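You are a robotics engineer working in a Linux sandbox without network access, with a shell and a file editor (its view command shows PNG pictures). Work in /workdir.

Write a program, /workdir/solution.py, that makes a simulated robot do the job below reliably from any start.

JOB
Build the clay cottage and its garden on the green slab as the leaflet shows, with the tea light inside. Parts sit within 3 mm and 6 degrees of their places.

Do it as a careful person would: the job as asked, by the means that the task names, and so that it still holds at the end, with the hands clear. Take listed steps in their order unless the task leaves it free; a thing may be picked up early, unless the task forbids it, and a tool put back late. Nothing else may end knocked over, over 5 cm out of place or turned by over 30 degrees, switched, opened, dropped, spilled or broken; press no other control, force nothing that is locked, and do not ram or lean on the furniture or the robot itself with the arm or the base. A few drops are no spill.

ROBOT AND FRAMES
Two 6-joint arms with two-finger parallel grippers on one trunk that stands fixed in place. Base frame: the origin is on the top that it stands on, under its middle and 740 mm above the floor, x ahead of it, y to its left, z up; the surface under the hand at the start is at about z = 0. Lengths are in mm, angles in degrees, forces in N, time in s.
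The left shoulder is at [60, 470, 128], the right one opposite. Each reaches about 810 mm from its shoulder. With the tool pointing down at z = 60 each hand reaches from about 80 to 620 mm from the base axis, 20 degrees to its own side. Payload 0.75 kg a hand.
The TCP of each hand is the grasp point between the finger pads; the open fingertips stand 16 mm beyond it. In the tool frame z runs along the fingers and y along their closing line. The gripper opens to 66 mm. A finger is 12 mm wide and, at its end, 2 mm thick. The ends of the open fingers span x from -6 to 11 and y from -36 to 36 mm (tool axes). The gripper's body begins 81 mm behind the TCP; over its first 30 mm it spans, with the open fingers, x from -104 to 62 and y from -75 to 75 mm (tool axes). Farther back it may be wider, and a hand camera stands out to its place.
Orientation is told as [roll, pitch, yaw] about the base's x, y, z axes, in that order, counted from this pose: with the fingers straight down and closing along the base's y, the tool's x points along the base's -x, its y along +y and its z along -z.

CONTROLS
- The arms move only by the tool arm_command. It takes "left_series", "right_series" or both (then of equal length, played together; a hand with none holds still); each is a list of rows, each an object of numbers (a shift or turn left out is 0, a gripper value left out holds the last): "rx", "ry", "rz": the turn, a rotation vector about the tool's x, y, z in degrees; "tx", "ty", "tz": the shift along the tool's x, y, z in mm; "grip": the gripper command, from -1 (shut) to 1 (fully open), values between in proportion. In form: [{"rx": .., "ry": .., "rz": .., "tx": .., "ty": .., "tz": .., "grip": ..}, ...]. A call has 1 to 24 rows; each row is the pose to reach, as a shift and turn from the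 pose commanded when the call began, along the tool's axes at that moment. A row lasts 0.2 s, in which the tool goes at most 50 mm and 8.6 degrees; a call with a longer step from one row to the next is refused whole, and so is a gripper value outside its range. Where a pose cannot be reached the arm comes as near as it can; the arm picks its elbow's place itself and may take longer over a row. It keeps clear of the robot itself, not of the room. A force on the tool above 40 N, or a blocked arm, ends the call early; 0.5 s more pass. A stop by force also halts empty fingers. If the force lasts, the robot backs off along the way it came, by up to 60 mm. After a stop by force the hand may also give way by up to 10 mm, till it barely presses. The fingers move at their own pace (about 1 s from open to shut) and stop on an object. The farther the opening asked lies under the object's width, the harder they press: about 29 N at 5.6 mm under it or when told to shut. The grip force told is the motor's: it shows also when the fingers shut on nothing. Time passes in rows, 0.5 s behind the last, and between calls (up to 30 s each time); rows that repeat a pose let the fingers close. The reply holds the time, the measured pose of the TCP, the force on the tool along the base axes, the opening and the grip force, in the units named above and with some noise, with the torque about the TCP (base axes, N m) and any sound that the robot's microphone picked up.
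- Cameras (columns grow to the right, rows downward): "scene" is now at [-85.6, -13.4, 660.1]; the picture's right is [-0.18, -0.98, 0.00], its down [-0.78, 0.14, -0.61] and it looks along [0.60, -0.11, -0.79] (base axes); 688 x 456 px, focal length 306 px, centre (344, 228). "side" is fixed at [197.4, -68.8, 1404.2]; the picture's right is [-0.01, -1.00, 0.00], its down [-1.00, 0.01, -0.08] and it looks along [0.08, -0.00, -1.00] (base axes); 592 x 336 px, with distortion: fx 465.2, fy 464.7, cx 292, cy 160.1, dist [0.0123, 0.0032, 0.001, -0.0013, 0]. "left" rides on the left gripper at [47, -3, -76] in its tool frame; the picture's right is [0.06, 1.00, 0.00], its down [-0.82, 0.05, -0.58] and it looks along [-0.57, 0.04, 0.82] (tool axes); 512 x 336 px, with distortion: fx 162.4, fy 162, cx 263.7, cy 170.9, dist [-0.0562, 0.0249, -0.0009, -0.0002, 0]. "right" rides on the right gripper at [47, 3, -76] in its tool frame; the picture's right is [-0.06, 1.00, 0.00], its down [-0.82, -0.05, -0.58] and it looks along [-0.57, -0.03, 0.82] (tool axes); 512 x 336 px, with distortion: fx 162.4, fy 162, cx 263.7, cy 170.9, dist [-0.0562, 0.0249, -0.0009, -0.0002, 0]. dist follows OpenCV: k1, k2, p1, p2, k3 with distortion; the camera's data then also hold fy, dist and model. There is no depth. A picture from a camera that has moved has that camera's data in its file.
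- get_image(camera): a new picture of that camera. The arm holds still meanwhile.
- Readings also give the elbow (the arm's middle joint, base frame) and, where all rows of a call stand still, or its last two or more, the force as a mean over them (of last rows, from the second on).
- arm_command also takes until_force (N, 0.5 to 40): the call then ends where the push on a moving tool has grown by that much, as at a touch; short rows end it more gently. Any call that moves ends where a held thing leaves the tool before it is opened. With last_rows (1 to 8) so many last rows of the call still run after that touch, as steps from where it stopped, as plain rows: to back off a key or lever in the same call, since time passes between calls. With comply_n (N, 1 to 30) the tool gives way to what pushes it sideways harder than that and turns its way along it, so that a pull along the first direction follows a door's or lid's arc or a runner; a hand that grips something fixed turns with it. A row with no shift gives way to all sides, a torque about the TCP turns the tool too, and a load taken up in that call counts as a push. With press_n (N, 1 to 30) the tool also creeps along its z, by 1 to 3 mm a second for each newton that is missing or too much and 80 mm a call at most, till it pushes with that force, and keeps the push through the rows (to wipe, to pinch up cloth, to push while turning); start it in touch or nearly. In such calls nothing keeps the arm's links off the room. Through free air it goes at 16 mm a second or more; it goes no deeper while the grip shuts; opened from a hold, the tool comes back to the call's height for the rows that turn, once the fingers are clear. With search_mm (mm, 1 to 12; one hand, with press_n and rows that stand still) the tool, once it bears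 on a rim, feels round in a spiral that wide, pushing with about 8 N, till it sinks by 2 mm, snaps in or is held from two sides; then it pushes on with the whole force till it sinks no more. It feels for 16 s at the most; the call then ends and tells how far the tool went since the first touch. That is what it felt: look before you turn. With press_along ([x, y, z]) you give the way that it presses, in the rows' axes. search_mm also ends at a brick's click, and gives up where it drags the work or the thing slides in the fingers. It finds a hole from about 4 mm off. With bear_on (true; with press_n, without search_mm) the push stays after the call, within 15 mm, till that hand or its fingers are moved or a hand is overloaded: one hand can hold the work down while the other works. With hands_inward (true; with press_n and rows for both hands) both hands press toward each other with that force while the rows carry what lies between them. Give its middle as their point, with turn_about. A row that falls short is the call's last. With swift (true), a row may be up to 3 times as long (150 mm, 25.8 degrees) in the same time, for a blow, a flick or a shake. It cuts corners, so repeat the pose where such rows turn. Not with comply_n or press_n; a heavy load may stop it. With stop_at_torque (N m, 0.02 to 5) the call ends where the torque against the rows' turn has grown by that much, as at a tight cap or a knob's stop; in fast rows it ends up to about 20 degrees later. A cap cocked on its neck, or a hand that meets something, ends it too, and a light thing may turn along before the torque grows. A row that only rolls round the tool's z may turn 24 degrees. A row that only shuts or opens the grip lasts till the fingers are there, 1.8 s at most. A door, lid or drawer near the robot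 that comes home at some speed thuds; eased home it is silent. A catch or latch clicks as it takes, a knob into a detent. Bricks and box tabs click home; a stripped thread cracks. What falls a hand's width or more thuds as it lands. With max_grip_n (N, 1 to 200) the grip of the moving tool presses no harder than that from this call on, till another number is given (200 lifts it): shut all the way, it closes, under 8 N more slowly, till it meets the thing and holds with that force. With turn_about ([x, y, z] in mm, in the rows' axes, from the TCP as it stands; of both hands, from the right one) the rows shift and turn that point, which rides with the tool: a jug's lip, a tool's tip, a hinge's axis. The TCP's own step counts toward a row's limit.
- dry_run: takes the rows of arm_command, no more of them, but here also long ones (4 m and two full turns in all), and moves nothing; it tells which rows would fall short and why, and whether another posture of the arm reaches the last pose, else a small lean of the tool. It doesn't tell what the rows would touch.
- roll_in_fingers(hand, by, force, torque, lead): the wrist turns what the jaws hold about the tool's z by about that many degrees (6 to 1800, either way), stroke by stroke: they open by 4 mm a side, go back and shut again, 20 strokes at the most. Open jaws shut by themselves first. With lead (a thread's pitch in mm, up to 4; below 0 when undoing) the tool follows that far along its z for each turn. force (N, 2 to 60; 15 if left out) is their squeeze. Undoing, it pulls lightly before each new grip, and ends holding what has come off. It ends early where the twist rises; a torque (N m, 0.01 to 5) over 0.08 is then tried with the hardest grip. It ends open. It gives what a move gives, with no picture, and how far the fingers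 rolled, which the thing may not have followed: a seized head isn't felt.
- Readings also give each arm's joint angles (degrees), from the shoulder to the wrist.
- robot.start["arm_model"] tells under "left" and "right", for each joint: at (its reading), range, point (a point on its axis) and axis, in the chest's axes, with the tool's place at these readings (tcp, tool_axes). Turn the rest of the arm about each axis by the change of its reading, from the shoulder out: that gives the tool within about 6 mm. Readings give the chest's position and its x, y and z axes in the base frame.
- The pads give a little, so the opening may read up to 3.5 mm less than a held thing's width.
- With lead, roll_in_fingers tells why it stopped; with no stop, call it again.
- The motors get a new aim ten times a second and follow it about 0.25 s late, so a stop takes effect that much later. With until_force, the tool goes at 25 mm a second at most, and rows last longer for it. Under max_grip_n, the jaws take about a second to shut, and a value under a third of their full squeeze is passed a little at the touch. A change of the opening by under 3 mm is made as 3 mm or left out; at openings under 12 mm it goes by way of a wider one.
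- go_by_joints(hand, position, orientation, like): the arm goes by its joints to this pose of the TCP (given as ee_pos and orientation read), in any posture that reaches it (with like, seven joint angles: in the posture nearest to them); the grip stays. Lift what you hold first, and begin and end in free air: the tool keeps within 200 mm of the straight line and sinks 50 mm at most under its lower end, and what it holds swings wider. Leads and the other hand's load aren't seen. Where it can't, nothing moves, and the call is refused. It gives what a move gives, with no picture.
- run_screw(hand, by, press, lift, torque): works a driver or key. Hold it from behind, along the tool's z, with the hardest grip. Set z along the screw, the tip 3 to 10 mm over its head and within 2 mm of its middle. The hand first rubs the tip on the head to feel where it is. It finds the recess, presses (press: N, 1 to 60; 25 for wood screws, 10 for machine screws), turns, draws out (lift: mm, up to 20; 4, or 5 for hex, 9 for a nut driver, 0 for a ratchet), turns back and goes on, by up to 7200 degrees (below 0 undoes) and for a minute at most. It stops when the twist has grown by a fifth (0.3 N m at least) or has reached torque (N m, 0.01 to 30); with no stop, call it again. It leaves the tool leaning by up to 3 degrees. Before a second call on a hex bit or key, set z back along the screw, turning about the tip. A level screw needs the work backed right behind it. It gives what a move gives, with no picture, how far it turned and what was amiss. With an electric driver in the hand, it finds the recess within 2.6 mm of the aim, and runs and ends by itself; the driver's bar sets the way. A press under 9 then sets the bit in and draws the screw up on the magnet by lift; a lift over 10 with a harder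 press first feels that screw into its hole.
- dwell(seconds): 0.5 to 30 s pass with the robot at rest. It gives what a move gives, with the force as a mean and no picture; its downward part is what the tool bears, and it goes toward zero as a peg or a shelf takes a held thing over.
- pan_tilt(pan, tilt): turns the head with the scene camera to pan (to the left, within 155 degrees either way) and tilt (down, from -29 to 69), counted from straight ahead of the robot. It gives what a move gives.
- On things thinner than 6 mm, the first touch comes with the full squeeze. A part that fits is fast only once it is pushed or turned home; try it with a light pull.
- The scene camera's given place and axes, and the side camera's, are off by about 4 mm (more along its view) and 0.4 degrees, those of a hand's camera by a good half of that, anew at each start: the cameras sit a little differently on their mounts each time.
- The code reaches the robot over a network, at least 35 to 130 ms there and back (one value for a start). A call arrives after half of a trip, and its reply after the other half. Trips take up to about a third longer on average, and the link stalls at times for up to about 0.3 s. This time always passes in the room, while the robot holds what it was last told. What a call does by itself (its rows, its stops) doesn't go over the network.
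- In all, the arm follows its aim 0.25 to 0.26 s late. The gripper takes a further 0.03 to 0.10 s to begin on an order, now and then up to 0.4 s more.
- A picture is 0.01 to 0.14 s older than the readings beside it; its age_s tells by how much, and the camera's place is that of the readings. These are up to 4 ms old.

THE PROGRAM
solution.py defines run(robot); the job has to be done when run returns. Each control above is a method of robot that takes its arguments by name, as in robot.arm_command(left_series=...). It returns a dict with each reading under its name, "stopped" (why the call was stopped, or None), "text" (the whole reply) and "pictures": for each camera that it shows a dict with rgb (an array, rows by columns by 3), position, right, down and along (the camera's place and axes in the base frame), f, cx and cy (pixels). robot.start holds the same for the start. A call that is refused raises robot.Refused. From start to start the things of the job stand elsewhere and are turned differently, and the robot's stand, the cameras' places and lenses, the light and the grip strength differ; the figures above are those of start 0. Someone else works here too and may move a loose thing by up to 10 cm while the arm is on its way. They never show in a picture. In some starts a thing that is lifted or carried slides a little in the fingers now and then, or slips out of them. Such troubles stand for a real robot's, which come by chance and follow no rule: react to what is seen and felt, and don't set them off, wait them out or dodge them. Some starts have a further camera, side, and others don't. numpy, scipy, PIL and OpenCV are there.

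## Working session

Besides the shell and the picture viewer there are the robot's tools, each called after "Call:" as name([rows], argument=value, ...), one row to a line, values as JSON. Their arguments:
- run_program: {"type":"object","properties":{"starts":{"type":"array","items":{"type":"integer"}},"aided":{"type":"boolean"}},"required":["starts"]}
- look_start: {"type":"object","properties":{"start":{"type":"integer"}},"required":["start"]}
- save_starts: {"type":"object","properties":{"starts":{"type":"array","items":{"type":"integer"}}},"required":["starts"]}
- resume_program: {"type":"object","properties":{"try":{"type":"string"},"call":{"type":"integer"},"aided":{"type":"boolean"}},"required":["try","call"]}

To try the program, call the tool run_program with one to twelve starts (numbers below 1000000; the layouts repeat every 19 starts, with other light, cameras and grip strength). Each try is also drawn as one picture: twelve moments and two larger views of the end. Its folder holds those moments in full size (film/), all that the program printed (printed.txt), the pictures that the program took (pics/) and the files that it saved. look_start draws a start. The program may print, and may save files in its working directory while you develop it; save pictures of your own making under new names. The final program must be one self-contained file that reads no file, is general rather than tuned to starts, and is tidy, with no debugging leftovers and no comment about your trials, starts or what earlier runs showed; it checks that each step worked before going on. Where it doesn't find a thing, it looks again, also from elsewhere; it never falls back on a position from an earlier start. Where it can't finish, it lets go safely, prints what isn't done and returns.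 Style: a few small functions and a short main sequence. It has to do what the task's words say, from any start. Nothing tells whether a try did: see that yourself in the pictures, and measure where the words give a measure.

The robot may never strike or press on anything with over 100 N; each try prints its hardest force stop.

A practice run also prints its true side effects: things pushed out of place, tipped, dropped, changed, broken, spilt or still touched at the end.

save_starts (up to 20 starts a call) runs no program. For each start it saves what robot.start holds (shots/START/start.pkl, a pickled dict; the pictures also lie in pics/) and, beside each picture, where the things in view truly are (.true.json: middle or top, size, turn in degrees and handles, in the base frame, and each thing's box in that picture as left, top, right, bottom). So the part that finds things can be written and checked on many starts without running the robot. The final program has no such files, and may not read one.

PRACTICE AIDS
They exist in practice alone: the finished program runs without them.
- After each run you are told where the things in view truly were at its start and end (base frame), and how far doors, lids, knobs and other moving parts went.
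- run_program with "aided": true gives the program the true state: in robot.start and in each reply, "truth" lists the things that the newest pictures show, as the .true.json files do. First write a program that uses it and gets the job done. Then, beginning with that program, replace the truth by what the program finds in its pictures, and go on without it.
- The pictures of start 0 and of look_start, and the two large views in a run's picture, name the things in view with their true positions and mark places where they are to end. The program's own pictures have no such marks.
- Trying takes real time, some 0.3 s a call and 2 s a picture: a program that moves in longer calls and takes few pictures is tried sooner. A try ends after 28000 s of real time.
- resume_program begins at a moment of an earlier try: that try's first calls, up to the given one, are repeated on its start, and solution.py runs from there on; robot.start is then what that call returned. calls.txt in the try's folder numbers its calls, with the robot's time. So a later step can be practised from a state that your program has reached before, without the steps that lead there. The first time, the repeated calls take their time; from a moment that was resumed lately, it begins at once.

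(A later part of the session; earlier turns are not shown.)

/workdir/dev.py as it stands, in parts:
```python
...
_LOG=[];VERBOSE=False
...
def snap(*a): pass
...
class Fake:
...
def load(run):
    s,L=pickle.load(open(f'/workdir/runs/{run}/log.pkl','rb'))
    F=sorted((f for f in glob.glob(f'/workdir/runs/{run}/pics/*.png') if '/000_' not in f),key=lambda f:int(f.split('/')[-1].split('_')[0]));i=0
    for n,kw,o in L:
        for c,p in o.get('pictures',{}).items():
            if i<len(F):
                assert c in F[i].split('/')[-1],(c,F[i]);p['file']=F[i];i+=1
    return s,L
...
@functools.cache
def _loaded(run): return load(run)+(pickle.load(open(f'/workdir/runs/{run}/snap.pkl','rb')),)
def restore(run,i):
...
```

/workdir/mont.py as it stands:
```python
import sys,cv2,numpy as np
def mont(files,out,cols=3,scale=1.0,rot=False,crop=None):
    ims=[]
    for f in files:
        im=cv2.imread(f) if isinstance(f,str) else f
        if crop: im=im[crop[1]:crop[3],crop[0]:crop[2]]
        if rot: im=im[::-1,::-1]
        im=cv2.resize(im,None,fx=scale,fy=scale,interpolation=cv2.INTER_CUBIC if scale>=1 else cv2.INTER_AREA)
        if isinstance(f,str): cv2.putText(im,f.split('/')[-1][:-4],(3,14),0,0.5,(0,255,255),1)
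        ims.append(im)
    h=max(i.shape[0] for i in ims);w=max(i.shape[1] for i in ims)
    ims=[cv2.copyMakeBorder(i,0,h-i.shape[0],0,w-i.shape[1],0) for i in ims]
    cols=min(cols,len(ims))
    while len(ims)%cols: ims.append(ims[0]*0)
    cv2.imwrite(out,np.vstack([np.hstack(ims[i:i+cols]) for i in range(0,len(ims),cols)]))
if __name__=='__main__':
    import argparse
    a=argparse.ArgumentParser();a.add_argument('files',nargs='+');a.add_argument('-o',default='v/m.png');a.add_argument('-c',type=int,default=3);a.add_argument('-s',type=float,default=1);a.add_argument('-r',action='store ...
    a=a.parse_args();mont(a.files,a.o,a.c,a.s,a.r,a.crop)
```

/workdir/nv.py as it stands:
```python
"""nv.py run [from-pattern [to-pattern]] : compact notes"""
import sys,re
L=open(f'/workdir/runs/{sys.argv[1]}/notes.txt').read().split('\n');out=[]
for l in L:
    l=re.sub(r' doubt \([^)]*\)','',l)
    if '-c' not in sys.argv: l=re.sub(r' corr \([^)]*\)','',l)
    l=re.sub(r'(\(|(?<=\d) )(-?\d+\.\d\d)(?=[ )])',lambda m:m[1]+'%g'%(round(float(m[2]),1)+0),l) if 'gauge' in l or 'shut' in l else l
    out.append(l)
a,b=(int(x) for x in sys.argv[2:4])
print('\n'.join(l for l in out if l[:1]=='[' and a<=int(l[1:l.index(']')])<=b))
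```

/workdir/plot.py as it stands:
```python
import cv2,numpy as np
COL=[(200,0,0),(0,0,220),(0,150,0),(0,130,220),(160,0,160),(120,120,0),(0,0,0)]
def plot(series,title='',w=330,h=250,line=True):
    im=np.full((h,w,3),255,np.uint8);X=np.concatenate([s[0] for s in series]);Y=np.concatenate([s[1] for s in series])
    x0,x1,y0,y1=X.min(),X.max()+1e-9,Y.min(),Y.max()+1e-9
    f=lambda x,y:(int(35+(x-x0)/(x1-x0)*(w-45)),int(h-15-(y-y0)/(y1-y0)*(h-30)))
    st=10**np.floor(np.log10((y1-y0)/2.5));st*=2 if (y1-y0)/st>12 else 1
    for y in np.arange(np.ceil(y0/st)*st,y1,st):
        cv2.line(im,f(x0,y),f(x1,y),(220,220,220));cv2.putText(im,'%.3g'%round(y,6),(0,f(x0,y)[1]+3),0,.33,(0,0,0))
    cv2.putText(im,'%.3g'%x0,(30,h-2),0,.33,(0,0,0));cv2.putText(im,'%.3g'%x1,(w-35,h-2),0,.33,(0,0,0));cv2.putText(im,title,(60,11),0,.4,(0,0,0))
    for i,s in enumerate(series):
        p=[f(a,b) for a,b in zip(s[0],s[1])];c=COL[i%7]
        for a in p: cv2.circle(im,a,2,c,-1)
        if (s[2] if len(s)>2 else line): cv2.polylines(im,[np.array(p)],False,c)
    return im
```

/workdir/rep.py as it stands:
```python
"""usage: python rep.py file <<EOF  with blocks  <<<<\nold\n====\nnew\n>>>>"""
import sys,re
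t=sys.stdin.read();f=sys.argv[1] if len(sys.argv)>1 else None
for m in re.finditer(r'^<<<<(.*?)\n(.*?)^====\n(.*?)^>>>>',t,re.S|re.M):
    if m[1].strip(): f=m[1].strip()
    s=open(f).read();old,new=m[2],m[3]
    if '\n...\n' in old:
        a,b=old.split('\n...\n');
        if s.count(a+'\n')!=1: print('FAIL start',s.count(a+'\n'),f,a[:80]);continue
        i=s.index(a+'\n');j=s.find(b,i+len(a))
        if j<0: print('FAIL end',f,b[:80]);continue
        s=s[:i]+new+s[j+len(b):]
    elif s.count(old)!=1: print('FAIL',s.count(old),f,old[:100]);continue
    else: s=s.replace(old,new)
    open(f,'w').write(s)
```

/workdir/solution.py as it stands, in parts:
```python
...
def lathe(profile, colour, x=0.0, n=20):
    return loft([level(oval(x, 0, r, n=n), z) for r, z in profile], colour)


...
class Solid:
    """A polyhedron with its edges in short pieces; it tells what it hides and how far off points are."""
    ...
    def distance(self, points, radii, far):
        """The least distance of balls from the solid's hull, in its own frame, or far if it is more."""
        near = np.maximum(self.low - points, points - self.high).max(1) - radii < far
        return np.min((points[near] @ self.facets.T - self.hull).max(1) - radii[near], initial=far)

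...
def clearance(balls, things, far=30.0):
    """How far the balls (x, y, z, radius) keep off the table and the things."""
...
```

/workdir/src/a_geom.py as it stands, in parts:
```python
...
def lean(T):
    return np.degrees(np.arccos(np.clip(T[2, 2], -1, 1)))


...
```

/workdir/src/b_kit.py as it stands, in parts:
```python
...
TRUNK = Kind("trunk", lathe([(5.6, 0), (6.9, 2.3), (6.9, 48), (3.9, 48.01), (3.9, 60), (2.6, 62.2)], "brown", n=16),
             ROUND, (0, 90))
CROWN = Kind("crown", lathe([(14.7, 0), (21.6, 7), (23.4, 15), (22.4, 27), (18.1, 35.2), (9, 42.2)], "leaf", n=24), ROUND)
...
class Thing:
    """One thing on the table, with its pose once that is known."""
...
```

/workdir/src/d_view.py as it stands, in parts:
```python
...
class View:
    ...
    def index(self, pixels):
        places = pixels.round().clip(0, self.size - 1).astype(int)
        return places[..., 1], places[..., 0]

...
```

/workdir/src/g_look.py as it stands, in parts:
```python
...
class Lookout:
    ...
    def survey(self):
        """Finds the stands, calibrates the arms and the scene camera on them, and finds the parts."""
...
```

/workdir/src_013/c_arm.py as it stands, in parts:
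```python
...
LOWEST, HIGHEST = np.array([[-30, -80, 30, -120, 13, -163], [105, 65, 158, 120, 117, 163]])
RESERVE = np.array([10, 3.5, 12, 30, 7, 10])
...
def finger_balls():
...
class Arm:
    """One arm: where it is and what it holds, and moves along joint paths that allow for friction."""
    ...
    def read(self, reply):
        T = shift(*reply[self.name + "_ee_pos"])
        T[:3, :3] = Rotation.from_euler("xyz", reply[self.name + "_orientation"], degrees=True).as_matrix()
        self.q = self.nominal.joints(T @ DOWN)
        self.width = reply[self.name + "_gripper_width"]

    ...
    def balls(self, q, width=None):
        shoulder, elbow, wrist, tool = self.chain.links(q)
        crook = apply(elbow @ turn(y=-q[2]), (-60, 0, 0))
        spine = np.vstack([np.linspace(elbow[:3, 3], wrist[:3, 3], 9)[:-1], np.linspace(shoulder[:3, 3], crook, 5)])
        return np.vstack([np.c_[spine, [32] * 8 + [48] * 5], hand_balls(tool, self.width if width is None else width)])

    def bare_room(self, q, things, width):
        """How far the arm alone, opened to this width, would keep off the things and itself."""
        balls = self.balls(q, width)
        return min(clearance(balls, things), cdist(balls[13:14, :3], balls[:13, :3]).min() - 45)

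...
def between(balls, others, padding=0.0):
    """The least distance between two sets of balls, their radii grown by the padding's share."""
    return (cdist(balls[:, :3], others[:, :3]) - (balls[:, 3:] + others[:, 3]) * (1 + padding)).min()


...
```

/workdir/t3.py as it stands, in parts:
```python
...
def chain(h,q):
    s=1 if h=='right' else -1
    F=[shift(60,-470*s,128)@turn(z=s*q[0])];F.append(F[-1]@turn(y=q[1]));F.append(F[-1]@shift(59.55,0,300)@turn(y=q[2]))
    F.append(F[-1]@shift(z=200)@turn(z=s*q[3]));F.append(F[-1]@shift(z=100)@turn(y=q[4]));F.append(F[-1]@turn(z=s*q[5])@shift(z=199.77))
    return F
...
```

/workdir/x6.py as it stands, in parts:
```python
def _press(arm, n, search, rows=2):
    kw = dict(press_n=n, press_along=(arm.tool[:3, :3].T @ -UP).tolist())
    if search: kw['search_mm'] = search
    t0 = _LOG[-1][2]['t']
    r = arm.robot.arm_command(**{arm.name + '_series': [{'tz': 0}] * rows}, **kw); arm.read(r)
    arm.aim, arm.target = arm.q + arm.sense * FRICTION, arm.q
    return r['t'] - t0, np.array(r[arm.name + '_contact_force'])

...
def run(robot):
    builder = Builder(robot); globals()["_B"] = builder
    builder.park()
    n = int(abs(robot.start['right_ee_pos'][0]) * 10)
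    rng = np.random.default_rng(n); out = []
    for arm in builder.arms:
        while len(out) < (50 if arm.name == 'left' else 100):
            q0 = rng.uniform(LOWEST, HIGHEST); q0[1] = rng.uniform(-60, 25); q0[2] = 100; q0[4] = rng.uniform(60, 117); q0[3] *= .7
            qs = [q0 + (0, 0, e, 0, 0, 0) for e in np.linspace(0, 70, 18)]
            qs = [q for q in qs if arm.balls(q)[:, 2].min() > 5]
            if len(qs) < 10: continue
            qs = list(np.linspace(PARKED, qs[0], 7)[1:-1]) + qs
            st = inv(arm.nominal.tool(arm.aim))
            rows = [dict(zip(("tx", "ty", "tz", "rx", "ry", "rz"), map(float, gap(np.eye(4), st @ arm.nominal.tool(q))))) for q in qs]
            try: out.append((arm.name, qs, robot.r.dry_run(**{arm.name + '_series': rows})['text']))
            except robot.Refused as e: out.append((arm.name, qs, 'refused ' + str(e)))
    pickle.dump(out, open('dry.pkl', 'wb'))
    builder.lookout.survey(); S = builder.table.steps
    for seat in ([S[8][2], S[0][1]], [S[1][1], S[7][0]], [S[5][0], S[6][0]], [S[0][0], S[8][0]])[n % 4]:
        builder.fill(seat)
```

```bash
cd /workdir && python - <<'E'
s=open('x6.py').read()
s=s.replace("t0 = _LOG[-1][2]['t']","t0 = _LOG[-3][2].get('t', 0)")
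i=s.index("    rng = np.random.default_rng(n); out = []");j=s.index("    builder.lookout.survey()")
s=s[:i]+s[j:]
open('x6.py','w').write(s)
E
cat > t24.py <<'E'
from dev import *
import re,collections
A={h:Arm(Fake(0),h) for h in('left','right')};D=[];C=collections.Counter()
for n in (0,1,5,13):
    for h,qs,t in pickle.load(open(f'runs/014_start{n}/dry.pkl','rb')):
        C[re.sub(r'[0-9.]+(, [0-9]+)*','N',t)[:150]]+=1
        m=re.search(r'\(row (\d+): the arm would meet the robot',t)
        first=re.search(r'rows? (\d+)',t)
        k=int(first[1])-1 if first else len(qs)
        D+=[(h,q,0) for q in qs[:k]]
        if m and int(m[1])-1==k: D.append((h,qs[k],1))
for k,v in C.most_common(8): print(v,k)
pickle.dump(D,open('v/dry.pkl','wb'));print(len(D),sum(d[2] for d in D))
E
python t24.py
```

```text
164 left hand would fall short: row N (row N: the arm would meet the robot's body; short by N mm and N degrees; no clear posture reaches the last pose fro
155 right hand would fall short: row N (row N: the arm would meet the robot's body; short by N mm and N degrees; no clear posture reaches the last pose fr
24 right hand would fall short: row N (row N: joint N at its end (N is at the shoulder); short by N mm and N degrees; no clear posture reaches the last p
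23 every row is in reach
15 left hand would fall short: row N (row N: joint N at its end (N is at the shoulder); short by N mm and N degrees; no clear posture reaches the last po
6 left hand would fall short: row N (row N: the arm can't take that pose from this posture; short by N mm and N degrees; no clear posture reaches the la
5 right hand would fall short: row N (row N: the arm can't take that pose from this posture; short by N mm and N degrees; no clear posture reaches the l
3 left hand would fall short: row N (row N: joint N at its end (N is at the shoulder); short by N mm and N degrees; another posture of the arm reaches t
6999 320
```

```bash
cd /workdir && cat > t25.py <<'E'
from dev import *
A={h:Arm(Fake(0),h) for h in('left','right')};D=pickle.load(open('v/dry.pkl','rb'))
# free space map: clearance of grid points from hand balls of all OK postures
ims=[]
for h in A:
  a=A[h];ok=np.vstack([a.balls(q,66)[13:][np.r_[0:27,27:119:3]] for hh,q,b in D if not b and hh==h]);ok[:,:2]-=a.chain.stand[:2,3]
  ok=ok[np.hypot(ok[:,0],ok[:,1])<280]
  for z in (20,50,80,120,160,220):
    im=np.zeros((250,250,3),np.uint8)
    for x,y,zz,r in ok[abs(ok[:,2]-z)<ok[:,3]+8]:
        cv2.circle(im,(int(125-y/2),int(140-x/2)),int(np.sqrt(max(r*r-max(abs(zz-z)-8,0)**2,0))/2),(255,255,255),-1)
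    for r in (50,100,150): cv2.circle(im,(125,140),r//2,(0,0,255))
    cv2.putText(im,f'{h} z{z}',(3,240),0,.5,(0,255,0));ims.append(im)
mont(ims,'v/m.png',6)
for h,q,b in D:
    a=A[h];B=a.balls(q,66);H=B[13:];r=np.hypot(*(H[:,:2]-a.chain.stand[:2,3]).T)-H[:,3]
    if b and np.random.rand()<.12: print(q.round(),r.min().round(),H[r.argmin(),2].round(),r.argmin(),'up',between(H,B[8:13]).round())
E
python t25.py
```

```text
[ 46. -19. 141.  22. 116.  56.] 45.0 201.0 53 up 15.0
[ 20.   2. 158. -53. 110.   3.] 56.0 145.0 17 up 10.0
[ 79. -29. 162. -63.  69. -66.] 76.0 102.0 0 up 31.0
[-12.   5. 145.  35.  97. -40.] 102.0 82.0 64 up 59.0
[ 14. -39. 158.  67.  99. 104.] 27.0 178.0 0 up -3.0
[ 39. -23. 166. -68.  68. -33.] 77.0 187.0 6 up 35.0
[-11.  25. 145. -70.  99. -91.] 101.0 77.0 0 up 62.0
[ 66.  -4. 158.  83.  64.  74.] 99.0 71.0 0 up 63.0
[ 95.   9. 145.  34. 114.  76.] 92.0 108.0 0 up 36.0
[ 87. -45. 145.  30. 116. -15.] 21.0 268.0 2 up 18.0
[-18.  16. 129.  10.  96.  58.] 111.0 74.0 75 up 73.0
[ 73. -27. 162.  58.  73.  63.] 72.0 98.0 0 up 28.0
[ 35. -35. 162.  36.  73.  68.] 40.0 150.0 7 up -4.0
[104. -32. 149. -17.  74. 118.] 64.0 181.0 7 up 32.0
[ 77. -25. 154.  33. 111. -37.] 35.0 212.0 2 up -1.0
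[  2.  -7. 154.  40.  67. -73.] 100.0 91.0 2 up 58.0
[-28. -22. 145. -22. 108.  73.] 58.0 219.0 72 up 32.0
[ 88.  12. 158.  71. 115. 111.] 46.0 160.0 0 up -3.0
[ -5.  -3. 154.  48.  98. -32.] 91.0 103.0 17 up 46.0
[ 41.  17. 162. -74.  92. -22.] 91.0 22.0 0 up 45.0
[ 96. -57. 154. -24.  85. -79.] 18.0 202.0 16 up 7.0
[  43.  -38.  162.  -34.   64. -122.] 12.0 136.0 0 up -36.0
[ 88. -29. 145.   8.  90.  87.] 57.0 137.0 53 up 9.0
[-18. -20. 145.  13.  93. 132.] 69.0 215.0 0 up 38.0
[-29.   6. 154. -58.  91.  15.] 96.0 94.0 17 up 53.0
[ 91. -50. 162.  52.  81.  -9.] 45.0 255.0 6 up 14.0
[ 21. -35. 158.  31. 107. -72.] 16.0 173.0 2 up -7.0
[ 52. -56. 166.  65. 108. -10.] 25.0 232.0 5 up 11.0
[ 45. -30. 166. -55.  77. -14.] 49.0 124.0 17 up 2.0
[ 83.   1. 137.   5.  81. -56.] 111.0 58.0 32 up 77.0
[ 57. -14. 154. -32.  93.  72.] 61.0 141.0 2 up 14.0
[-12. -41. 162.  31.  76. -70.] 42.0 125.0 2 up -6.0
[ 29. -17. 145. -20.  84. -53.] 84.0 183.0 26 up 37.0
[ 83. -34. 158. -37.  76. 132.] 47.0 151.0 17 up 3.0
```

View /workdir/v/m.png

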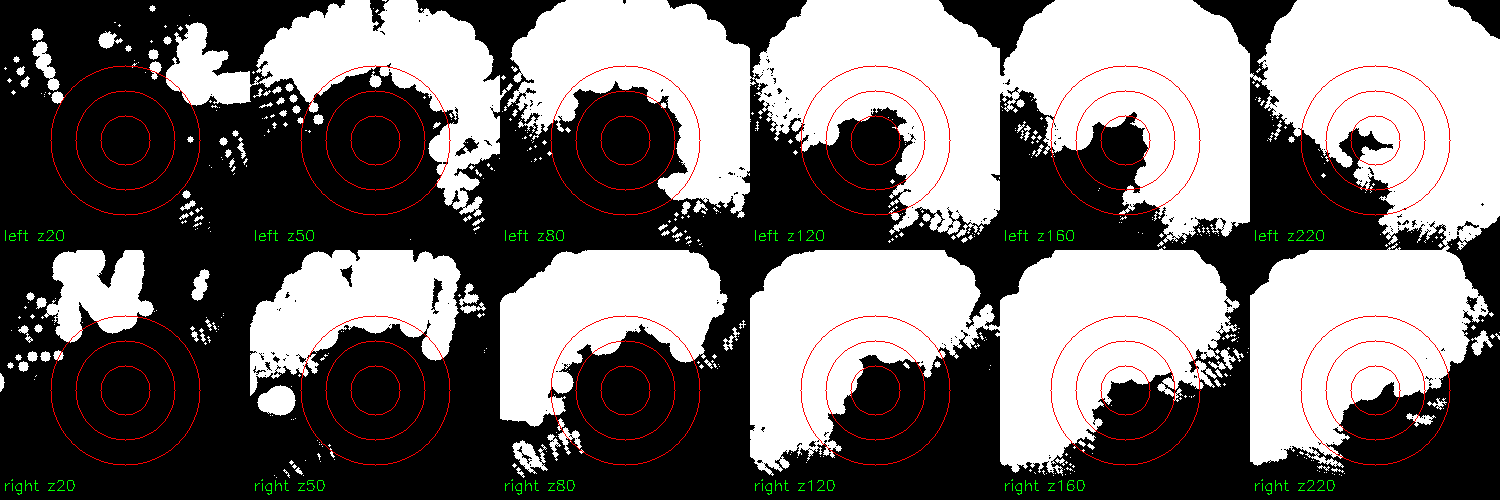

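```bash
cd /workdir && python rep.py <<'E'
<<<< src/c_arm.py
        return min(clearance(balls, things), cdist(balls[13:14, :3], balls[:13, :3]).min() - 45)
====
        forearm, upper_arm, hand = np.split(balls, (8, 13))
        own = min(FOOT.distance(hand[:, :3] - self.nominal.stand[:3, 3] * (1, 1, 0), hand[:, 3], 30),
                  between(hand, upper_arm) - 30, between(hand[:1], forearm) + 20)
        return min(clearance(balls, things), 4 * own)
>>>>
<<<<
FINGER_BALLS = finger_balls()
====
FOOT = Solid(lathe([(116, 0), (116, 92), (92, 115), (84, 190), (60, 260)], "grey"))
FINGER_BALLS = finger_balls()
>>>>
E
python - <<'E'
from dev import *
A={h:Arm(Fake(0),h) for h in('left','right')};D=pickle.load(open('v/dry.pkl','rb'))
r=np.array([(A[h].bare_room(q,[],66),b) for h,q,b in D if (q<HIGHEST+RESERVE).all()])
print(((r[:,0]>0)&(r[:,1]==1)).sum(),((r[:,0]<0)&(r[:,1]==0)).sum())
for h,q,b in D:
    if b and A[h].bare_room(q,[],66)>0: print(q.round(),A[h].bare_room(q,[],66))
print(A['right'].bare_room(np.array([65.1,-11.6,143.4,-25.1,80.,93.8]),[],66),A['right'].bare_room(np.array([34.9,-7.8,135.5,-3.5,91.4,2.4]),[],66))
E
cat src/*.py x6.py harness.py > solution.py
```

```text
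2 650
[ 92.  24. 100.  12. 101. -32.] 30.0
[ 24.  -0. 137.  18.  96. 138.] 2.95824529595576
7.715861908787769 -2.772969324705161
```

Call:
run_program(starts=[5,1,13,0], aided=true)

```text
start 5: the program ran to its end; ended at 560 s after 286 calls; force stops 0; side effects: none; picture: runs/015_start5/film.png
truly, at the start (base frame, mm): green clay garden slab middle [311.0, -50.0, 19.0], turned -90.0 degrees; battery tea light middle [70.0, -131.0, 17.0], turned 130.0 degrees; cottage back wall middle [426.0, 180.0, 46.0], turned -90.0 degrees; cottage doorway wall middle [371.0, 180.0, 46.0], turned -90.0 degrees; blue clay door middle [206.0, 180.0, 42.0], turned -90.0 degrees; cottage gable wall middle [316.0, 180.0, 57.0], turned -90.0 degrees; cottage gable wall middle [261.0, 180.0, 57.0], turned -90.0 degrees; red clay roof middle [406.0, -260.0, 41.0], turned -90.0 degrees; square clay chimney middle [471.0, -388.0, 25.0], turned 56.0 degrees; clay tree trunk middle [396.0, -435.0, 44.0], turned -90.0 degrees; clay tree crown middle [291.0, -250.0, 30.0], turned -90.0 degrees; white clay fence middle [331.0, -405.0, 36.0], turned -90.0 degrees; red clay toadstool middle [148.0, -244.0, 18.0], turned -2.0 degrees; red clay toadstool middle [215.0, -212.0, 27.0], turned 65.0 degrees; red clay toadstool middle [147.0, -342.0, 18.0], turned -105.0 degrees; cottage ware board middle [321.0, -50.0, 5.0], turned -90.0 degrees
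truly, at the end (base frame, mm): green clay garden slab middle [306.0, -59.0, 19.0], turned -89.0 degrees; battery tea light middle [324.0, -28.0, 40.0], turned 115.0 degrees; cottage back wall middle [426.0, 180.0, 46.0], turned -90.0 degrees; cottage doorway wall middle [371.0, 180.0, 46.0], turned -90.0 degrees; blue clay door middle [206.0, 180.0, 42.0], turned -90.0 degrees; cottage gable wall middle [316.0, 180.0, 57.0], turned -90.0 degrees; cottage gable wall middle [261.0, 180.0, 57.0], turned -90.0 degrees; red clay roof middle [406.0, -260.0, 41.0], turned -90.0 degrees; square clay chimney middle [471.0, -388.0, 25.0], turned 56.0 degrees; clay tree trunk middle [396.0, -435.0, 44.0], turned -90.0 degrees; clay tree crown middle [291.0, -250.0, 30.0], turned -90.0 degrees; white clay fence middle [331.0, -405.0, 36.0], turned -90.0 degrees; red clay toadstool middle [148.0, -244.0, 18.0], turned -2.0 degrees; red clay toadstool middle [250.0, 28.0, 35.0], turned 13.0 degrees; red clay toadstool middle [147.0, -342.0, 18.0], turned -105.0 degrees; cottage ware board middle [321.0, -50.0, 5.0], turned -90.0 degrees

start 1: the program ran to its end; ended at 582 s after 295 calls; force stops 0; side effects: none; picture: runs/015_start1/film.png
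truly, at the start (base frame, mm): green clay garden slab middle [361.0, 0.0, 19.0], turned -90.0 degrees; battery tea light middle [111.0, -113.0, 17.0], turned 173.0 degrees; cottage back wall middle [476.0, 230.0, 46.0], turned -90.0 degrees; cottage doorway wall middle [421.0, 230.0, 46.0], turned -90.0 degrees; blue clay door middle [256.0, 230.0, 42.0], turned -90.0 degrees; cottage gable wall middle [366.0, 230.0, 57.0], turned -90.0 degrees; cottage gable wall middle [311.0, 230.0, 57.0], turned -90.0 degrees; red clay roof middle [456.0, -210.0, 41.0], turned -90.0 degrees; square clay chimney middle [498.0, -341.0, 25.0], turned 131.0 degrees; clay tree trunk middle [446.0, -385.0, 44.0], turned -90.0 degrees; clay tree crown middle [341.0, -200.0, 30.0], turned -90.0 degrees; white clay fence middle [381.0, -355.0, 36.0], turned -90.0 degrees; red clay toadstool middle [231.0, -189.0, 27.0], turned 133.0 degrees; red clay toadstool middle [183.0, -382.0, 18.0], turned 33.0 degrees; red clay toadstool middle [194.0, -287.0, 18.0], turned 105.0 degrees; cottage ware board middle [371.0, 0.0, 5.0], turned -90.0 degrees
truly, at the end (base frame, mm): green clay garden slab middle [356.0, -6.0, 19.0], turned -89.0 degrees; battery tea light middle [111.0, -113.0, 17.0], turned 173.0 degrees; cottage back wall middle [406.0, 25.0, 49.0], turned -89.0 degrees; cottage doorway wall middle [421.0, 230.0, 46.0], turned -90.0 degrees; blue clay door middle [256.0, 230.0, 42.0], turned -90.0 degrees; cottage gable wall middle [366.0, 230.0, 57.0], turned -90.0 degrees; cottage gable wall middle [311.0, 230.0, 57.0], turned -90.0 degrees; red clay roof middle [456.0, -210.0, 41.0], turned -90.0 degrees; square clay chimney middle [498.0, -341.0, 25.0], turned 131.0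 degrees; clay tree trunk middle [445.0, -385.0, 44.0], turned -90.0 degrees; clay tree crown middle [341.0, -200.0, 30.0], turned -90.0 degrees; white clay fence middle [298.0, -64.0, 38.0], turned 91.0 degrees; red clay toadstool middle [231.0, -189.0, 27.0], turned 133.0 degrees; red clay toadstool middle [183.0, -382.0, 18.0], turned 33.0 degrees; red clay toadstool middle [194.0, -287.0, 18.0], turned 105.0 degrees; cottage ware board middle [371.0, 0.0, 5.0], turned -90.0 degrees

start 13: the program ran to its end; ended at 1005 s after 561 calls; force stops 0; side effects: none; picture: runs/015_start13/film.png
truly, at the start (base frame, mm): green clay garden slab middle [368.0, 18.0, 19.0], turned -75.0 degrees; battery tea light middle [220.0, -26.0, 26.0], turned 33.0 degrees; cottage back wall middle [476.0, 230.0, 46.0], turned -90.0 degrees; cottage doorway wall middle [421.0, 230.0, 46.0], turned -90.0 degrees; blue clay door middle [256.0, 230.0, 42.0], turned -90.0 degrees; cottage gable wall middle [366.0, 230.0, 57.0], turned -90.0 degrees; cottage gable wall middle [311.0, 230.0, 57.0], turned -90.0 degrees; red clay roof middle [456.0, -210.0, 41.0], turned -90.0 degrees; square clay chimney middle [522.0, -337.0, 25.0], turned 60.0 degrees; clay tree trunk middle [446.0, -385.0, 44.0], turned -90.0 degrees; clay tree crown middle [341.0, -200.0, 30.0], turned -90.0 degrees; white clay fence middle [381.0, -355.0, 36.0], turned -90.0 degrees; red clay toadstool middle [175.0, -220.0, 18.0], turned 58.0 degrees; red clay toadstool middle [261.0, -225.0, 27.0], turned -105.0 degrees; red clay toadstool middle [193.0, -137.0, 18.0], turned -161.0 degrees; slab rack middle [371.0, 230.0, 18.0], turned -90.0 degrees
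truly, at the end (base frame, mm): green clay garden slab middle [368.0, 18.0, 19.0], turned -75.0 degrees; battery tea light middle [220.0, -26.0, 26.0], turned 33.0 degrees; cottage back wall middle [476.0, 230.0, 46.0], turned -90.0 degrees; cottage doorway wall middle [421.0, 230.0, 46.0], turned -90.0 degrees; blue clay door middle [256.0, 230.0, 42.0], turned -90.0 degrees; cottage gable wall middle [366.0, 230.0, 57.0], turned -90.0 degrees; cottage gable wall middle [311.0, 230.0, 57.0], turned -90.0 degrees; red clay roof middle [456.0, -210.0, 41.0], turned -90.0 degrees; square clay chimney middle [522.0, -337.0, 25.0], turned 60.0 degrees; clay tree trunk middle [422.0, -48.0, 46.0], turned 45.0 degrees; clay tree crown middle [414.0, -14.0, 51.0], turned -26.0 degrees; white clay fence middle [379.0, -356.0, 36.0], turned -91.0 degrees; red clay toadstool middle [175.0, -220.0, 18.0], turned 58.0 degrees; red clay toadstool middle [261.0, -225.0, 27.0], turned -105.0 degrees; red clay toadstool middle [193.0, -137.0, 18.0], turned -161.0 degrees; cottage ware board middle [371.0, 0.0, 5.0], turned -90.0 degrees
Trying again: the right arm is at the end of its reach.
Trying again: the crown doesn't go in.

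start 0: the program ran to its end; ended at 599 s after 355 calls; force stops 0; side effects: none; picture: runs/015_start0/film.png
truly, at the start (base frame, mm): green clay garden slab middle [401.0, -7.0, 19.0], turned -96.0 degrees; battery tea light middle [268.0, 23.0, 26.0], turned -106.0 degrees; cottage back wall middle [476.0, 230.0, 46.0], turned -90.0 degrees; cottage doorway wall middle [421.0, 230.0, 46.0], turned -90.0 degrees; blue clay door middle [256.0, 230.0, 42.0], turned -90.0 degrees; cottage gable wall middle [366.0, 230.0, 57.0], turned -90.0 degrees; cottage gable wall middle [311.0, 230.0, 57.0], turned -90.0 degrees; red clay roof middle [456.0, -210.0, 41.0], turned -90.0 degrees; square clay chimney middle [534.0, -340.0, 25.0], turned 136.0 degrees; clay tree trunk middle [446.0, -385.0, 44.0], turned -90.0 degrees; clay tree crown middle [341.0, -200.0, 30.0], turned -90.0 degrees; white clay fence middle [381.0, -355.0, 36.0], turned -90.0 degrees; red clay toadstool middle [220.0, -264.0, 27.0], turned 65.0 degrees; red clay toadstool middle [176.0, -380.0, 18.0], turned 153.0 degrees; red clay toadstool middle [171.0, -231.0, 18.0], turned -147.0 degrees; cottage ware board middle [371.0, 0.0, 5.0], turned -90.0 degrees
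truly, at the end (base frame, mm): green clay garden slab middle [401.0, -7.0, 19.0], turned -96.0 degrees; battery tea light middle [268.0, 23.0, 26.0], turned -106.0 degrees; cottage back wall middle [476.0, 230.0, 46.0], turned -90.0 degrees; cottage doorway wall middle [421.0, 230.0, 46.0], turned -90.0 degrees; blue clay door middle [392.0, 38.0, 40.0], turned -98.0 degrees; cottage gable wall middle [366.0, 230.0, 57.0], turned -90.0 degrees; cottage gable wall middle [311.0, 230.0, 57.0], turned -90.0 degrees; red clay roof middle [456.0, -210.0, 41.0], turned -90.0 degrees; square clay chimney middle [534.0, -340.0, 25.0], turned 136.0 degrees; clay tree trunk middle [446.0, -385.0, 44.0], turned -90.0 degrees; clay tree crown middle [341.0, -200.0, 30.0], turned -90.0 degrees; white clay fence middle [381.0, -355.0, 36.0], turned -90.0 degrees; red clay toadstool middle [373.0, -93.0, 35.0], turned -34.0 degrees; red clay toadstool middle [176.0, -380.0, 18.0], turned 153.0 degrees; red clay toadstool middle [171.0, -231.0, 18.0], turned -147.0 degrees; cottage ware board middle [371.0, 0.0, 5.0], turned -90.0 degrees
```

```bash
cd /workdir; for n in 5 1 13 0; do grep "XP" runs/015_start$n/notes.txt | cut -c1-130; done; grep -h TEXT runs/015*/notes.txt | sed 's/[0-9.]\+/N/g' | sort | uniq -c | sort -rn | cut -c1-330
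```

```text
[110] XP toadstool 12 (0.5 0.3 15.3) -> (0.06 -0.81 -0.24) t 6.80 (0.7 0.5 0.7) slab 0.09
[121] XP toadstool 12 (-0.3 1 15.8) -> (0.42 0.33 -0.41) t 13.50 (-0.1 0.2 4.9) slab 0.12
[131] XP toadstool 12 (-0.6 2.8 15.2) -> (-0.19 0.11 -0.42) t 6.00 (1 1.2 6.2) slab 0.11
[139] XP toadstool 12 (0 0.2 15.4) -> (0.44 0.86 -0.59) t 19.80 (-0.8 -3.9 9) slab 1.08
[151] XP toadstool 12 (1.7 -1.2 14.3) -> (-0.13 0.69 -0.39) t 12.60 (-0.3 0.9 2.9) slab 0.10
[159] XP toadstool 12 (1 2.1 15.5) -> (0.4 0.7 1.5) t 9.00 (1 0.4 1.2) slab 0.07
[220] XP tea light 6 (-0.5 -0.3 11.1) -> (0.57 0.62 0.38) t 19.20 (1.5 3 9.5) slab 2.28
[227] XP tea light 6 (-0.1 0.8 9.3) -> (0.75 0.58 0.45) t 18.60 (-6 -3.4 13.2) slab 3.43
[238] XP tea light 6 (-2.4 -0.4 10.4) -> (0.29 0.69 0.56) t 6.40 (4 4.4 5.1) slab 0.14
[247] XP tea light 6 (-1.7 0.4 9.1) -> (0.43 0.64 0.62) t 3.30 (2.7 3.7 4.1) slab 0.06
[256] XP tea light 6 (-3.5 1.1 9.8) -> (-0.05 0.39 0.47) t 12.10 (2.9 5.1 5.1) slab 0.12
[265] XP tea light 6 (0.7 -1.1 8.7) -> (-0.12 -0.06 0.68) t 18.40 (-2.8 -3.7 8.1) slab 4.23
[112] XP back wall 11 (-0.4 -0.4 15) -> (0.83 -0.22 -0.26) t 6.10 (3.6 -2.6 6.4) slab 0.09
[119] XP back wall 11 (0.6 -0.5 14.3) -> (1.2 -9.2 5.7) t 18.60 (-7.8 7.3 6.4) slab 0.12
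[130] XP back wall 11 (4 -0.9 13.4) -> (0.34 -0.01 0.2) t 19.10 (1.6 -0.8 1.8) slab 0.16
[138] XP back wall 11 (1.9 0 14.3) -> (0.41 -0.08 -0.11) t 7.70 (2.5 -3.2 3) slab 0.04
[146] XP back wall 11 (-1.9 -0.2 14.3) -> (0.3 0.47 -0.09) t 20.20 (-1.9 2 1.2) slab 0.54
[156] XP back wall 11 (4.1 -1.8 13.8) -> (0.9 -12.9 6) t 10.40 (-0.4 -0.5 2.8) slab 0.02
[218] XP fence 12 (-1.2 -1.1 16.2) -> (-0.11 0.69 -0.11) t 19.60 (-1.4 -1.2 9.2) slab 0.28
[226] XP fence 12 (-0.7 -0.6 16) -> (-0.27 0.57 -0.15) t 19.30 (0.3 -3.3 6.7) slab 1.75
[237] XP fence 12 (1.2 0.6 17.2) -> (-0.04 0.54 0.27) t 7.90 (0.2 -0.9 1.7) slab 0.29
[245] XP fence 12 (-1.5 -1.3 16.3) -> (0.12 0.43 -0.78) t 19.60 (-0.4 -4 9.1) slab 1.93
[257] XP fence 12 (-1.5 1.4 14.9) -> (0.11 -0.16 -0.18) t 9.90 (-0.5 0 -0.4) slab 0.54
[267] XP fence 12 (0.9 0.1 15.3) -> (0.01 0.5 -0.23) t 4.30 (0.3 0.4 5.1) slab 0.06
[214] XP crown 14 (-1.8 -1.4 19) -> (2.3 2.9 -0.5) t 19.30 (3 1.8 9.3) slab 0.21
[225] XP crown 14 (0 -1.1 15.9) -> (3.6 3.3 -0.8) t 19.40 (-1.7 -0.7 9.9) slab 0.16
[234] XP crown 14 (0.5 0.8 17.1) -> (3.6 5.5 7.1) t 6.80 (-2.8 -2.9 0.2) slab 0.21
[243] XP crown 14 (-0.6 1.4 17.7) -> (0.9 4.6 0.1) t 12.80 (3.5 3.1 2.3) slab 0.06
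[251] XP crown 14 (0.8 -0.7 18.1) -> (-0.4 3.4 0.2) t 11.40 (-3.9 -4.3 -0.3) slab 0.19
[259] XP crown 14 (0.9 1.3 18.2) -> (1.8 13.7 10.3) t 7.40 (-2 -1 -0.2) slab 0.57
[325] XP crown 14 (-0.1 -0.6 18.7) -> (-5 3.3 19) t 7.10 (-2.4 -4.1 5.3) slab 0.08
[336] XP crown 14 (-2.6 0.8 19.1) -> (-4.1 1 19.3) t 17.20 (-2.4 -3 4) slab 0.56
[348] XP crown 14 (1.2 0 19) -> (13.1 -1.2 9.8) t 11.40 (-1.3 -1.8 -0.7) slab 0.54
[361] XP crown 14 (2 -2.3 19) -> (19.9 -5.2 14.7) t 15.30 (-0.3 -2.5 -1.1) slab 0.18
[370] XP crown 14 (-1.8 -3.6 19.9) -> (1.4 1.8 8.3) t 18.80 (-1.9 -1.3 1.1) slab 0.46
[382] XP crown 14 (-3 -1.7 17.3) -> (-1.4 -0.5 0.2) t 18.80 (-1.3 -2.3 8.6) slab 0.36
[460] XP crown 14 (-1.7 -2.5 16.9) -> (-0.8 -0.9 3) t 6.20 (-3.5 -3.2 -1.5) slab 0.05
[471] XP crown 14 (1.5 -0.9 17.2) -> (4.5 12.8 7) t 15.20 (-2.8 -1.8 -0.1) slab 0.19
[480] XP crown 14 (1.6 1.5 18) -> (-1.8 0.6 17.4) t 17.20 (-1 -1.1 6.5) slab 0.57
[490] XP crown 14 (1.8 1.5 17.2) -> (4.1 3 16.7) t 17.40 (5.6 6.2 13.4) slab 0.15
[499] XP crown 14 (1.7 0.2 16.5) -> (1.1 0.2 17.1) t 17.20 (5.3 6.2 10.3) slab 0.30
[508] XP crown 14 (1.8 0 16.6) -> (0 7.6 0.9) t 4.20 (2.8 3.4 2.9) slab 0.96
[113] XP door 16 (-0.8 0.2 21.4) -> (0.4 -0.5 1.1) t 8.70 (3 -3 4.1) slab 0.08
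[122] XP door 16 (-0.1 -0.9 18.8) -> (0.35 -0.03 0.19) t 9.00 (0.7 -0.4 4) slab 0.13
[130] XP door 16 (0.2 1 20.6) -> (-0.1 -4.5 5.7) t 7.40 (-0.2 -0.6 2.2) slab 0.18
[141] XP door 16 (0.6 -0.5 18.8) -> (0.1 -0.28 0.34) t 4.90 (1.7 -0.3 4.1) slab 0.07
[151] XP door 16 (2.3 -2.1 21) -> (0.5 -4.7 6) t 10.50 (2 -3.3 2.3) slab 0.03
[162] XP door 16 (0 2.4 19.2) -> (0.09 0.02 0.07) t 6.50 (1.4 -1.4 3.4) slab 0.10
[268] XP toadstool 12 (-0.6 0.8 15.3) -> (0.21 -0.03 -0.32) t 4.30 (-1.1 -1.6 3.4) slab 0.21
[278] XP toadstool 12 (-1.9 0.3 15.8) -> (0.69 0.45 -0.42) t 3.70 (0.5 0.3 2.6) slab 0.06
[289] XP toadstool 12 (-1.6 -0.7 15.1) -> (1 0.3 -0.4) t 7.10 (-0.8 -2 2.4) slab 0.11
[299] XP toadstool 12 (0.5 0.9 16.1) -> (4.2 4 11.6) t 18.80 (2.3 4.2 8) slab 0.05
[309] XP toadstool 12 (-1.8 -1.1 15.8) -> (0.88 0.95 -0.3) t 7.70 (-1.1 -0.5 1.6) slab 0.03
[318] XP toadstool 12 (1.7 2.7 15.4) -> (1.6 1.2 -0.3) t 8.40 (0.5 1.5 1.1) slab 0.06
      9 [N] TEXT stopped in row N (right hand): it sank and bears again, or is held from two sides; the commanded pose is now the measured one | the right tool went since the first touch: [N, -N, -N]
      9 [N] TEXT stopped in row N (right hand): it sank and bears again, or is held from two sides; the commanded pose is now the measured one | the right tool went since the first touch: [-N, -N, -N]
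      7 [N] TEXT None | the right tool went since the first touch: [N, N, -N]
      6 [N] TEXT None | the right tool went since the first touch: [-N, -N, -N]
      5 [N] TEXT stopped in row N (left hand): it sank and bears again, or is held from two sides; the commanded pose is now the measured one | the left tool went since the first touch: [-N, N, -N]
      4 [N] TEXT stopped in row N (right hand): it sank and bears again, or is held from two sides; the commanded pose is now the measured one | the right tool went since the first touch: [-N, N, -N]
      3 [N] TEXT stopped in row N (right hand): it sank and bears again, or is held from two sides; the commanded pose is now the measured one | the right tool went since the first touch: [N, N, -N]
      2 [N] TEXT stopped in row N (left hand): it sank and bears again, or is held from two sides; the commanded pose is now the measured one | the left tool went since the first touch: [N, N, -N]
      2 [N] TEXT stopped in row N (left hand): it sank and bears again, or is held from two sides; the commanded pose is now the measured one | the left tool went since the first touch: [-N, -N, -N]
      1 [N] TEXT stopped in row N (left hand): it sank and bears again, or is held from two sides; the commanded pose is now the measured one | the left tool went since the first touch: [N, -N, -N]
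      1 [N] TEXT None | the right tool went since the first touch: [N, N, N]
      1 [N] TEXT None | the right tool went since the first touch: [N, -N, -N]
      1 [N] TEXT None | the right tool went since the first touch: [-N, N, N]
      1 [N] TEXT None | the right tool went since the first touch: [-N, N, -N]
      1 [N] TEXT None | the left tool went since the first touch: [N, -N, -N]
      1 [N] TEXT None | the left tool went since the first touch: [-N, N, -N]
```

```bash
cd /workdir && cat > t26.py <<'E'
from dev import *
run=sys.argv[1];S=pickle.load(open(f'runs/{run}/snap.pkl','rb'));s,L=load(run);k=0
for i,x in enumerate(S):
    if x['extra'] and x['extra'][0]=='crown':
        tr={t['name'].split()[-1]:t for v in x['views'] for t in L[v[0][0]][2]['truth']}
        if 'crown' not in tr or 'trunk' not in tr: continue
        c=Thing(CROWN,x['extra'][1]);t=Thing(TRUNK,dict(x['things'])['trunk']);k+=1
        if k<16 or k%5==0: print(i,x['tag'],(c.middle-t.middle-np.subtract(tr['crown']['centre'],tr['trunk']['centre'])).round(1),'tilt',round(lean(c.T)),tr['crown']['tilt'],'trunk',round(lean(t.T),1),tr['trunk']['tilt'])
E
python t26.py 015_start13;python nv.py 015_start13 160 236 | cut -c1-150
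```

```text
22 locate [ 1.3 -0.2  0.4] tilt 6 0 trunk 0.3 0
23 recheck [ 1.6 -0.   0.2] tilt 6 0 trunk 0.3 0
24 gauge [-0.2  1.2  0.6] tilt 11 7 trunk 0.1 0
25 gauge [-0.1 -0.2 -0.1] tilt 4 4 trunk 0.2 0
26 gauge [ 1.   0.9 -0.5] tilt 3 5 trunk 0.2 5
27 gauge [-0.2 -0.2 -0.1] tilt 1 2 trunk 0.2 0
28 gauge [-0.2  0.7 -0.9] tilt 3 4 trunk 0.5 4
29 gauge [-0.4 -0.7  0.1] tilt 1 6 trunk 0.3 0
30 gauge [-0.9 -1.   0. ] tilt 4 23 trunk 0.6 2
31 gauge [-0.1 -1.2 -0.3] tilt 1 26 trunk 0.8 3
32 gauge [ 1.   3.3 -0.1] tilt 7 7 trunk 0.7 5
33 gauge [ 0.2 -0.2  0.1] tilt 4 1 trunk 0.2 0
34 gauge [ 1.   1.9 -0. ] tilt 8 5 trunk 0.3 5
35 gauge [-0.3 -2.2  0.2] tilt 4 6 trunk 0.4 0
36 gauge [-0.8 -2.3 -0.2] tilt 12 28 trunk 3.1 9
41 gauge [-1.4 -0.3  1.2] tilt 7 47 trunk 2.6 5
46 gauge [ 1.2 -0.8  1.7] tilt 4 69 trunk 1.2 0
51 gauge [-0.3 -0.7  1.8] tilt 3 69 trunk 2.7 8
56 gauge [ 0.3 -0.2  0.2] tilt 2 8 trunk 3.6 4
61 gauge [-1.7  1.3 -1.9] tilt 3 5 trunk 3.5 0
66 gauge [-1.2  0.3 -1.8] tilt 4 7 trunk 3.2 0
71 gauge [-0.9 -0.4 -0.4] tilt 9 8 trunk 1.0 0
76 gauge [-1.1 -2.9  0.2] tilt 8 37 trunk 3.6 7
81 gauge [-2.3 -3.1 -0.4] tilt 2 45 trunk 2.0 6
86 gauge [-2.7 -5.  -0.5] tilt 3 52 trunk 2.4 7
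91 gauge [-3.3 -7.3 -0.1] tilt 3 51 trunk 2.8 10
[160] over gate 14 (0 -1 17.1)
[161] peck (-0.4 -0.2 11.8)
[163] gauge slip (-0.3 0.2 0.1 -0.3 -0.3 -0.4) merit 0.48 off (-0.4 -0.4 11.9 0.3 -0.2 0) #17
[164] wiggle (-1 -0.1 9)
[166] gauge slip (-1.9 0.6 0.4 -0.4 -2.1 0.8) merit 0.52 off (0.5 0.3 9.2 0.5 -1.9 0) #18
[167] down (0.53 0.4 -0.45)
[169] gauge slip (1.5 -0.8 -0.5 0.9 1.5 0) merit 0.49 off (-1.3 -0.4 -0.3 -0.7 1.2 0) #19
[173] inspect 0.43 (-0.1 0.07 -0.19 0.16 -0.24 0) #20
[180] refresh sl86 ra88 bl81 ba64 do61 ga63 ga64 do70 ro81 tr26 fe50 cr87 te78 ch62 to56 to61 to58 #21
[180] ==== FILL crown
[187] locate crown (339.9 -207 30.3) 6.14 0.69 from (339.3 -206.3 30.1) #22
[187] route right 15 (0 0 19) seat
[190] recheck (0.19 0.11 -0.16 -0.06 0.28 0.22) 0.86 #23
[197] at grasp (0.25 -0.46 0.07 0.12 0.01 0.16)
[198] shut 46.50 (0.1 -0.1 -0.2 0.1 0.1 -0.2)
[206] gauge slip (-3.8 -0.8 2.4 1.7 -10.2 -0.4) merit 0.45 off (2.8 -2.2 33 -2 -11 0) #24
[211] gauge slip (2 -0.2 -2 0.1 4 -2) merit 0.71 off (-2.1 1 19 -0.1 3.7 0) #25
[211] TEXT None | the right tool went since the first touch: [0.9, 1.2, -0.8]
[214] gauge slip (0.2 0.2 -0.8 -0.5 0.9 -0.2) merit 0.65 off (3.6 -0.7 -0.5 0 3.4 0) #26
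[214] XP crown 14 (-1.8 -1.4 19) -> (2.3 2.9 -0.5) t 19.30 (3 1.8 9.3) slab 0.21
[222] gauge slip (-0.2 -0.3 0 0.6 -0.8 -0.8) merit 0.70 off (-1 -0.5 15.9 -0.8 -0.9 0) #27
[222] TEXT None | the right tool went since the first touch: [0.7, 1.8, -1.0]
[225] gauge slip (-0.1 -0.2 -0.9 0.5 0.6 -0.4) merit 0.59 off (4.5 -1.8 -0.8 -2.1 -2.5 0) #28
[225] XP crown 14 (0 -1.1 15.9) -> (3.6 3.3 -0.8) t 19.40 (-1.7 -0.7 9.9) slab 0.16
[231] gauge slip (-0.4 0 0.2 0 -1.2 -1.4) merit 0.63 off (0.9 -0.1 17.1 0.4 -1.5 0) #29
[231] TEXT stopped in row 2 (right hand): it sank and bears again, or is held from two sides; the commanded pose is now the measured one | the right t
[234] gauge slip (-0.6 0.6 -0.3 -2 -0.6 0.8) merit 0.53 off (6.5 -0.9 7.1 1.9 -3.5 0) #30
[234] XP crown 14 (0.5 0.8 17.1) -> (3.6 5.5 7.1) t 6.80 (-2.8 -2.9 0.2) slab 0.21
```

```bash
cd /workdir && grep -n "no way\|TROUBLE\|FILL" runs/013_start5/notes.txt | cut -c1-170 | head -24; grep -c "no way" runs/01[35]*/notes.txt; python nv.py 013_start5 320 400 | cut -c1-150 | tail -50 | head -14
```

```text
26:[78] ==== FILL tea light
48:[139] ==== FILL door
49:[139] no way (4.9 -20 105.7 -0.1 85.1 0.1) (62 -5.9 118.9 8.3 57.2 -43) 28.60 17.27
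50:[139] no way (4.9 -20 105.7 -0.1 85.1 0.1) (61.2 -4.6 117.5 10.9 60.2 -64.8) 28.60 23.55
70:[198] ==== FILL back wall
93:[260] TROUBLE the doorway wall is not to be seen
96:[261] TROUBLE the doorway wall is not to be seen
99:[262] TROUBLE the doorway wall is not to be seen
102:[263] ==== FILL gable
105:[270] no way (87.1 -2.5 129.8 -54.2 62.3 116.6) (5 -20 105 0 85 0) 24.14 28.43
106:[270] TROUBLE the left arm finds no clear way
107:[270] no way (87.1 -2.5 129.8 -54.2 62.3 116.6) (5 -20 105 0 85 0) 24.14 28.43
108:[270] TROUBLE the left arm finds no clear way
109:[270] no way (87.1 -2.5 129.8 -54.2 62.3 116.6) (5 -20 105 0 85 0) 24.14 28.43
110:[270] TROUBLE the left arm finds no clear way
111:[270] no way (87.1 -2.5 129.8 -54.2 62.3 116.6) (5 -20 105 0 85 0) 24.14 28.43
112:[270] TROUBLE the left arm finds no clear way
113:[270] no way (87.1 -2.5 129.8 -54.2 62.3 116.6) (5 -20 105 0 85 0) 24.14 28.43
114:[270] TROUBLE the left arm finds no clear way
115:[270] no way (87.1 -2.5 129.8 -54.2 62.3 116.6) (5 -20 105 0 85 0) 24.14 28.43
116:[270] TROUBLE the left arm finds no clear way
117:[270] no way (87.1 -2.5 129.8 -54.2 62.3 116.6) (5 -20 105 0 85 0) 24.14 28.43
118:[270] TROUBLE the left arm finds no clear way
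119:[270] no way (87.1 -2.5 129.8 -54.2 62.3 116.6) (5 -20 105 0 85 0) 24.14 28.43
runs/013_start1/notes.txt:0
runs/013_start5/notes.txt:33
runs/013_start6/notes.txt:1
runs/013_start7/notes.txt:0
runs/015_start0/notes.txt:0
runs/015_start1/notes.txt:0
runs/015_start13/notes.txt:0
runs/015_start5/notes.txt:0
```

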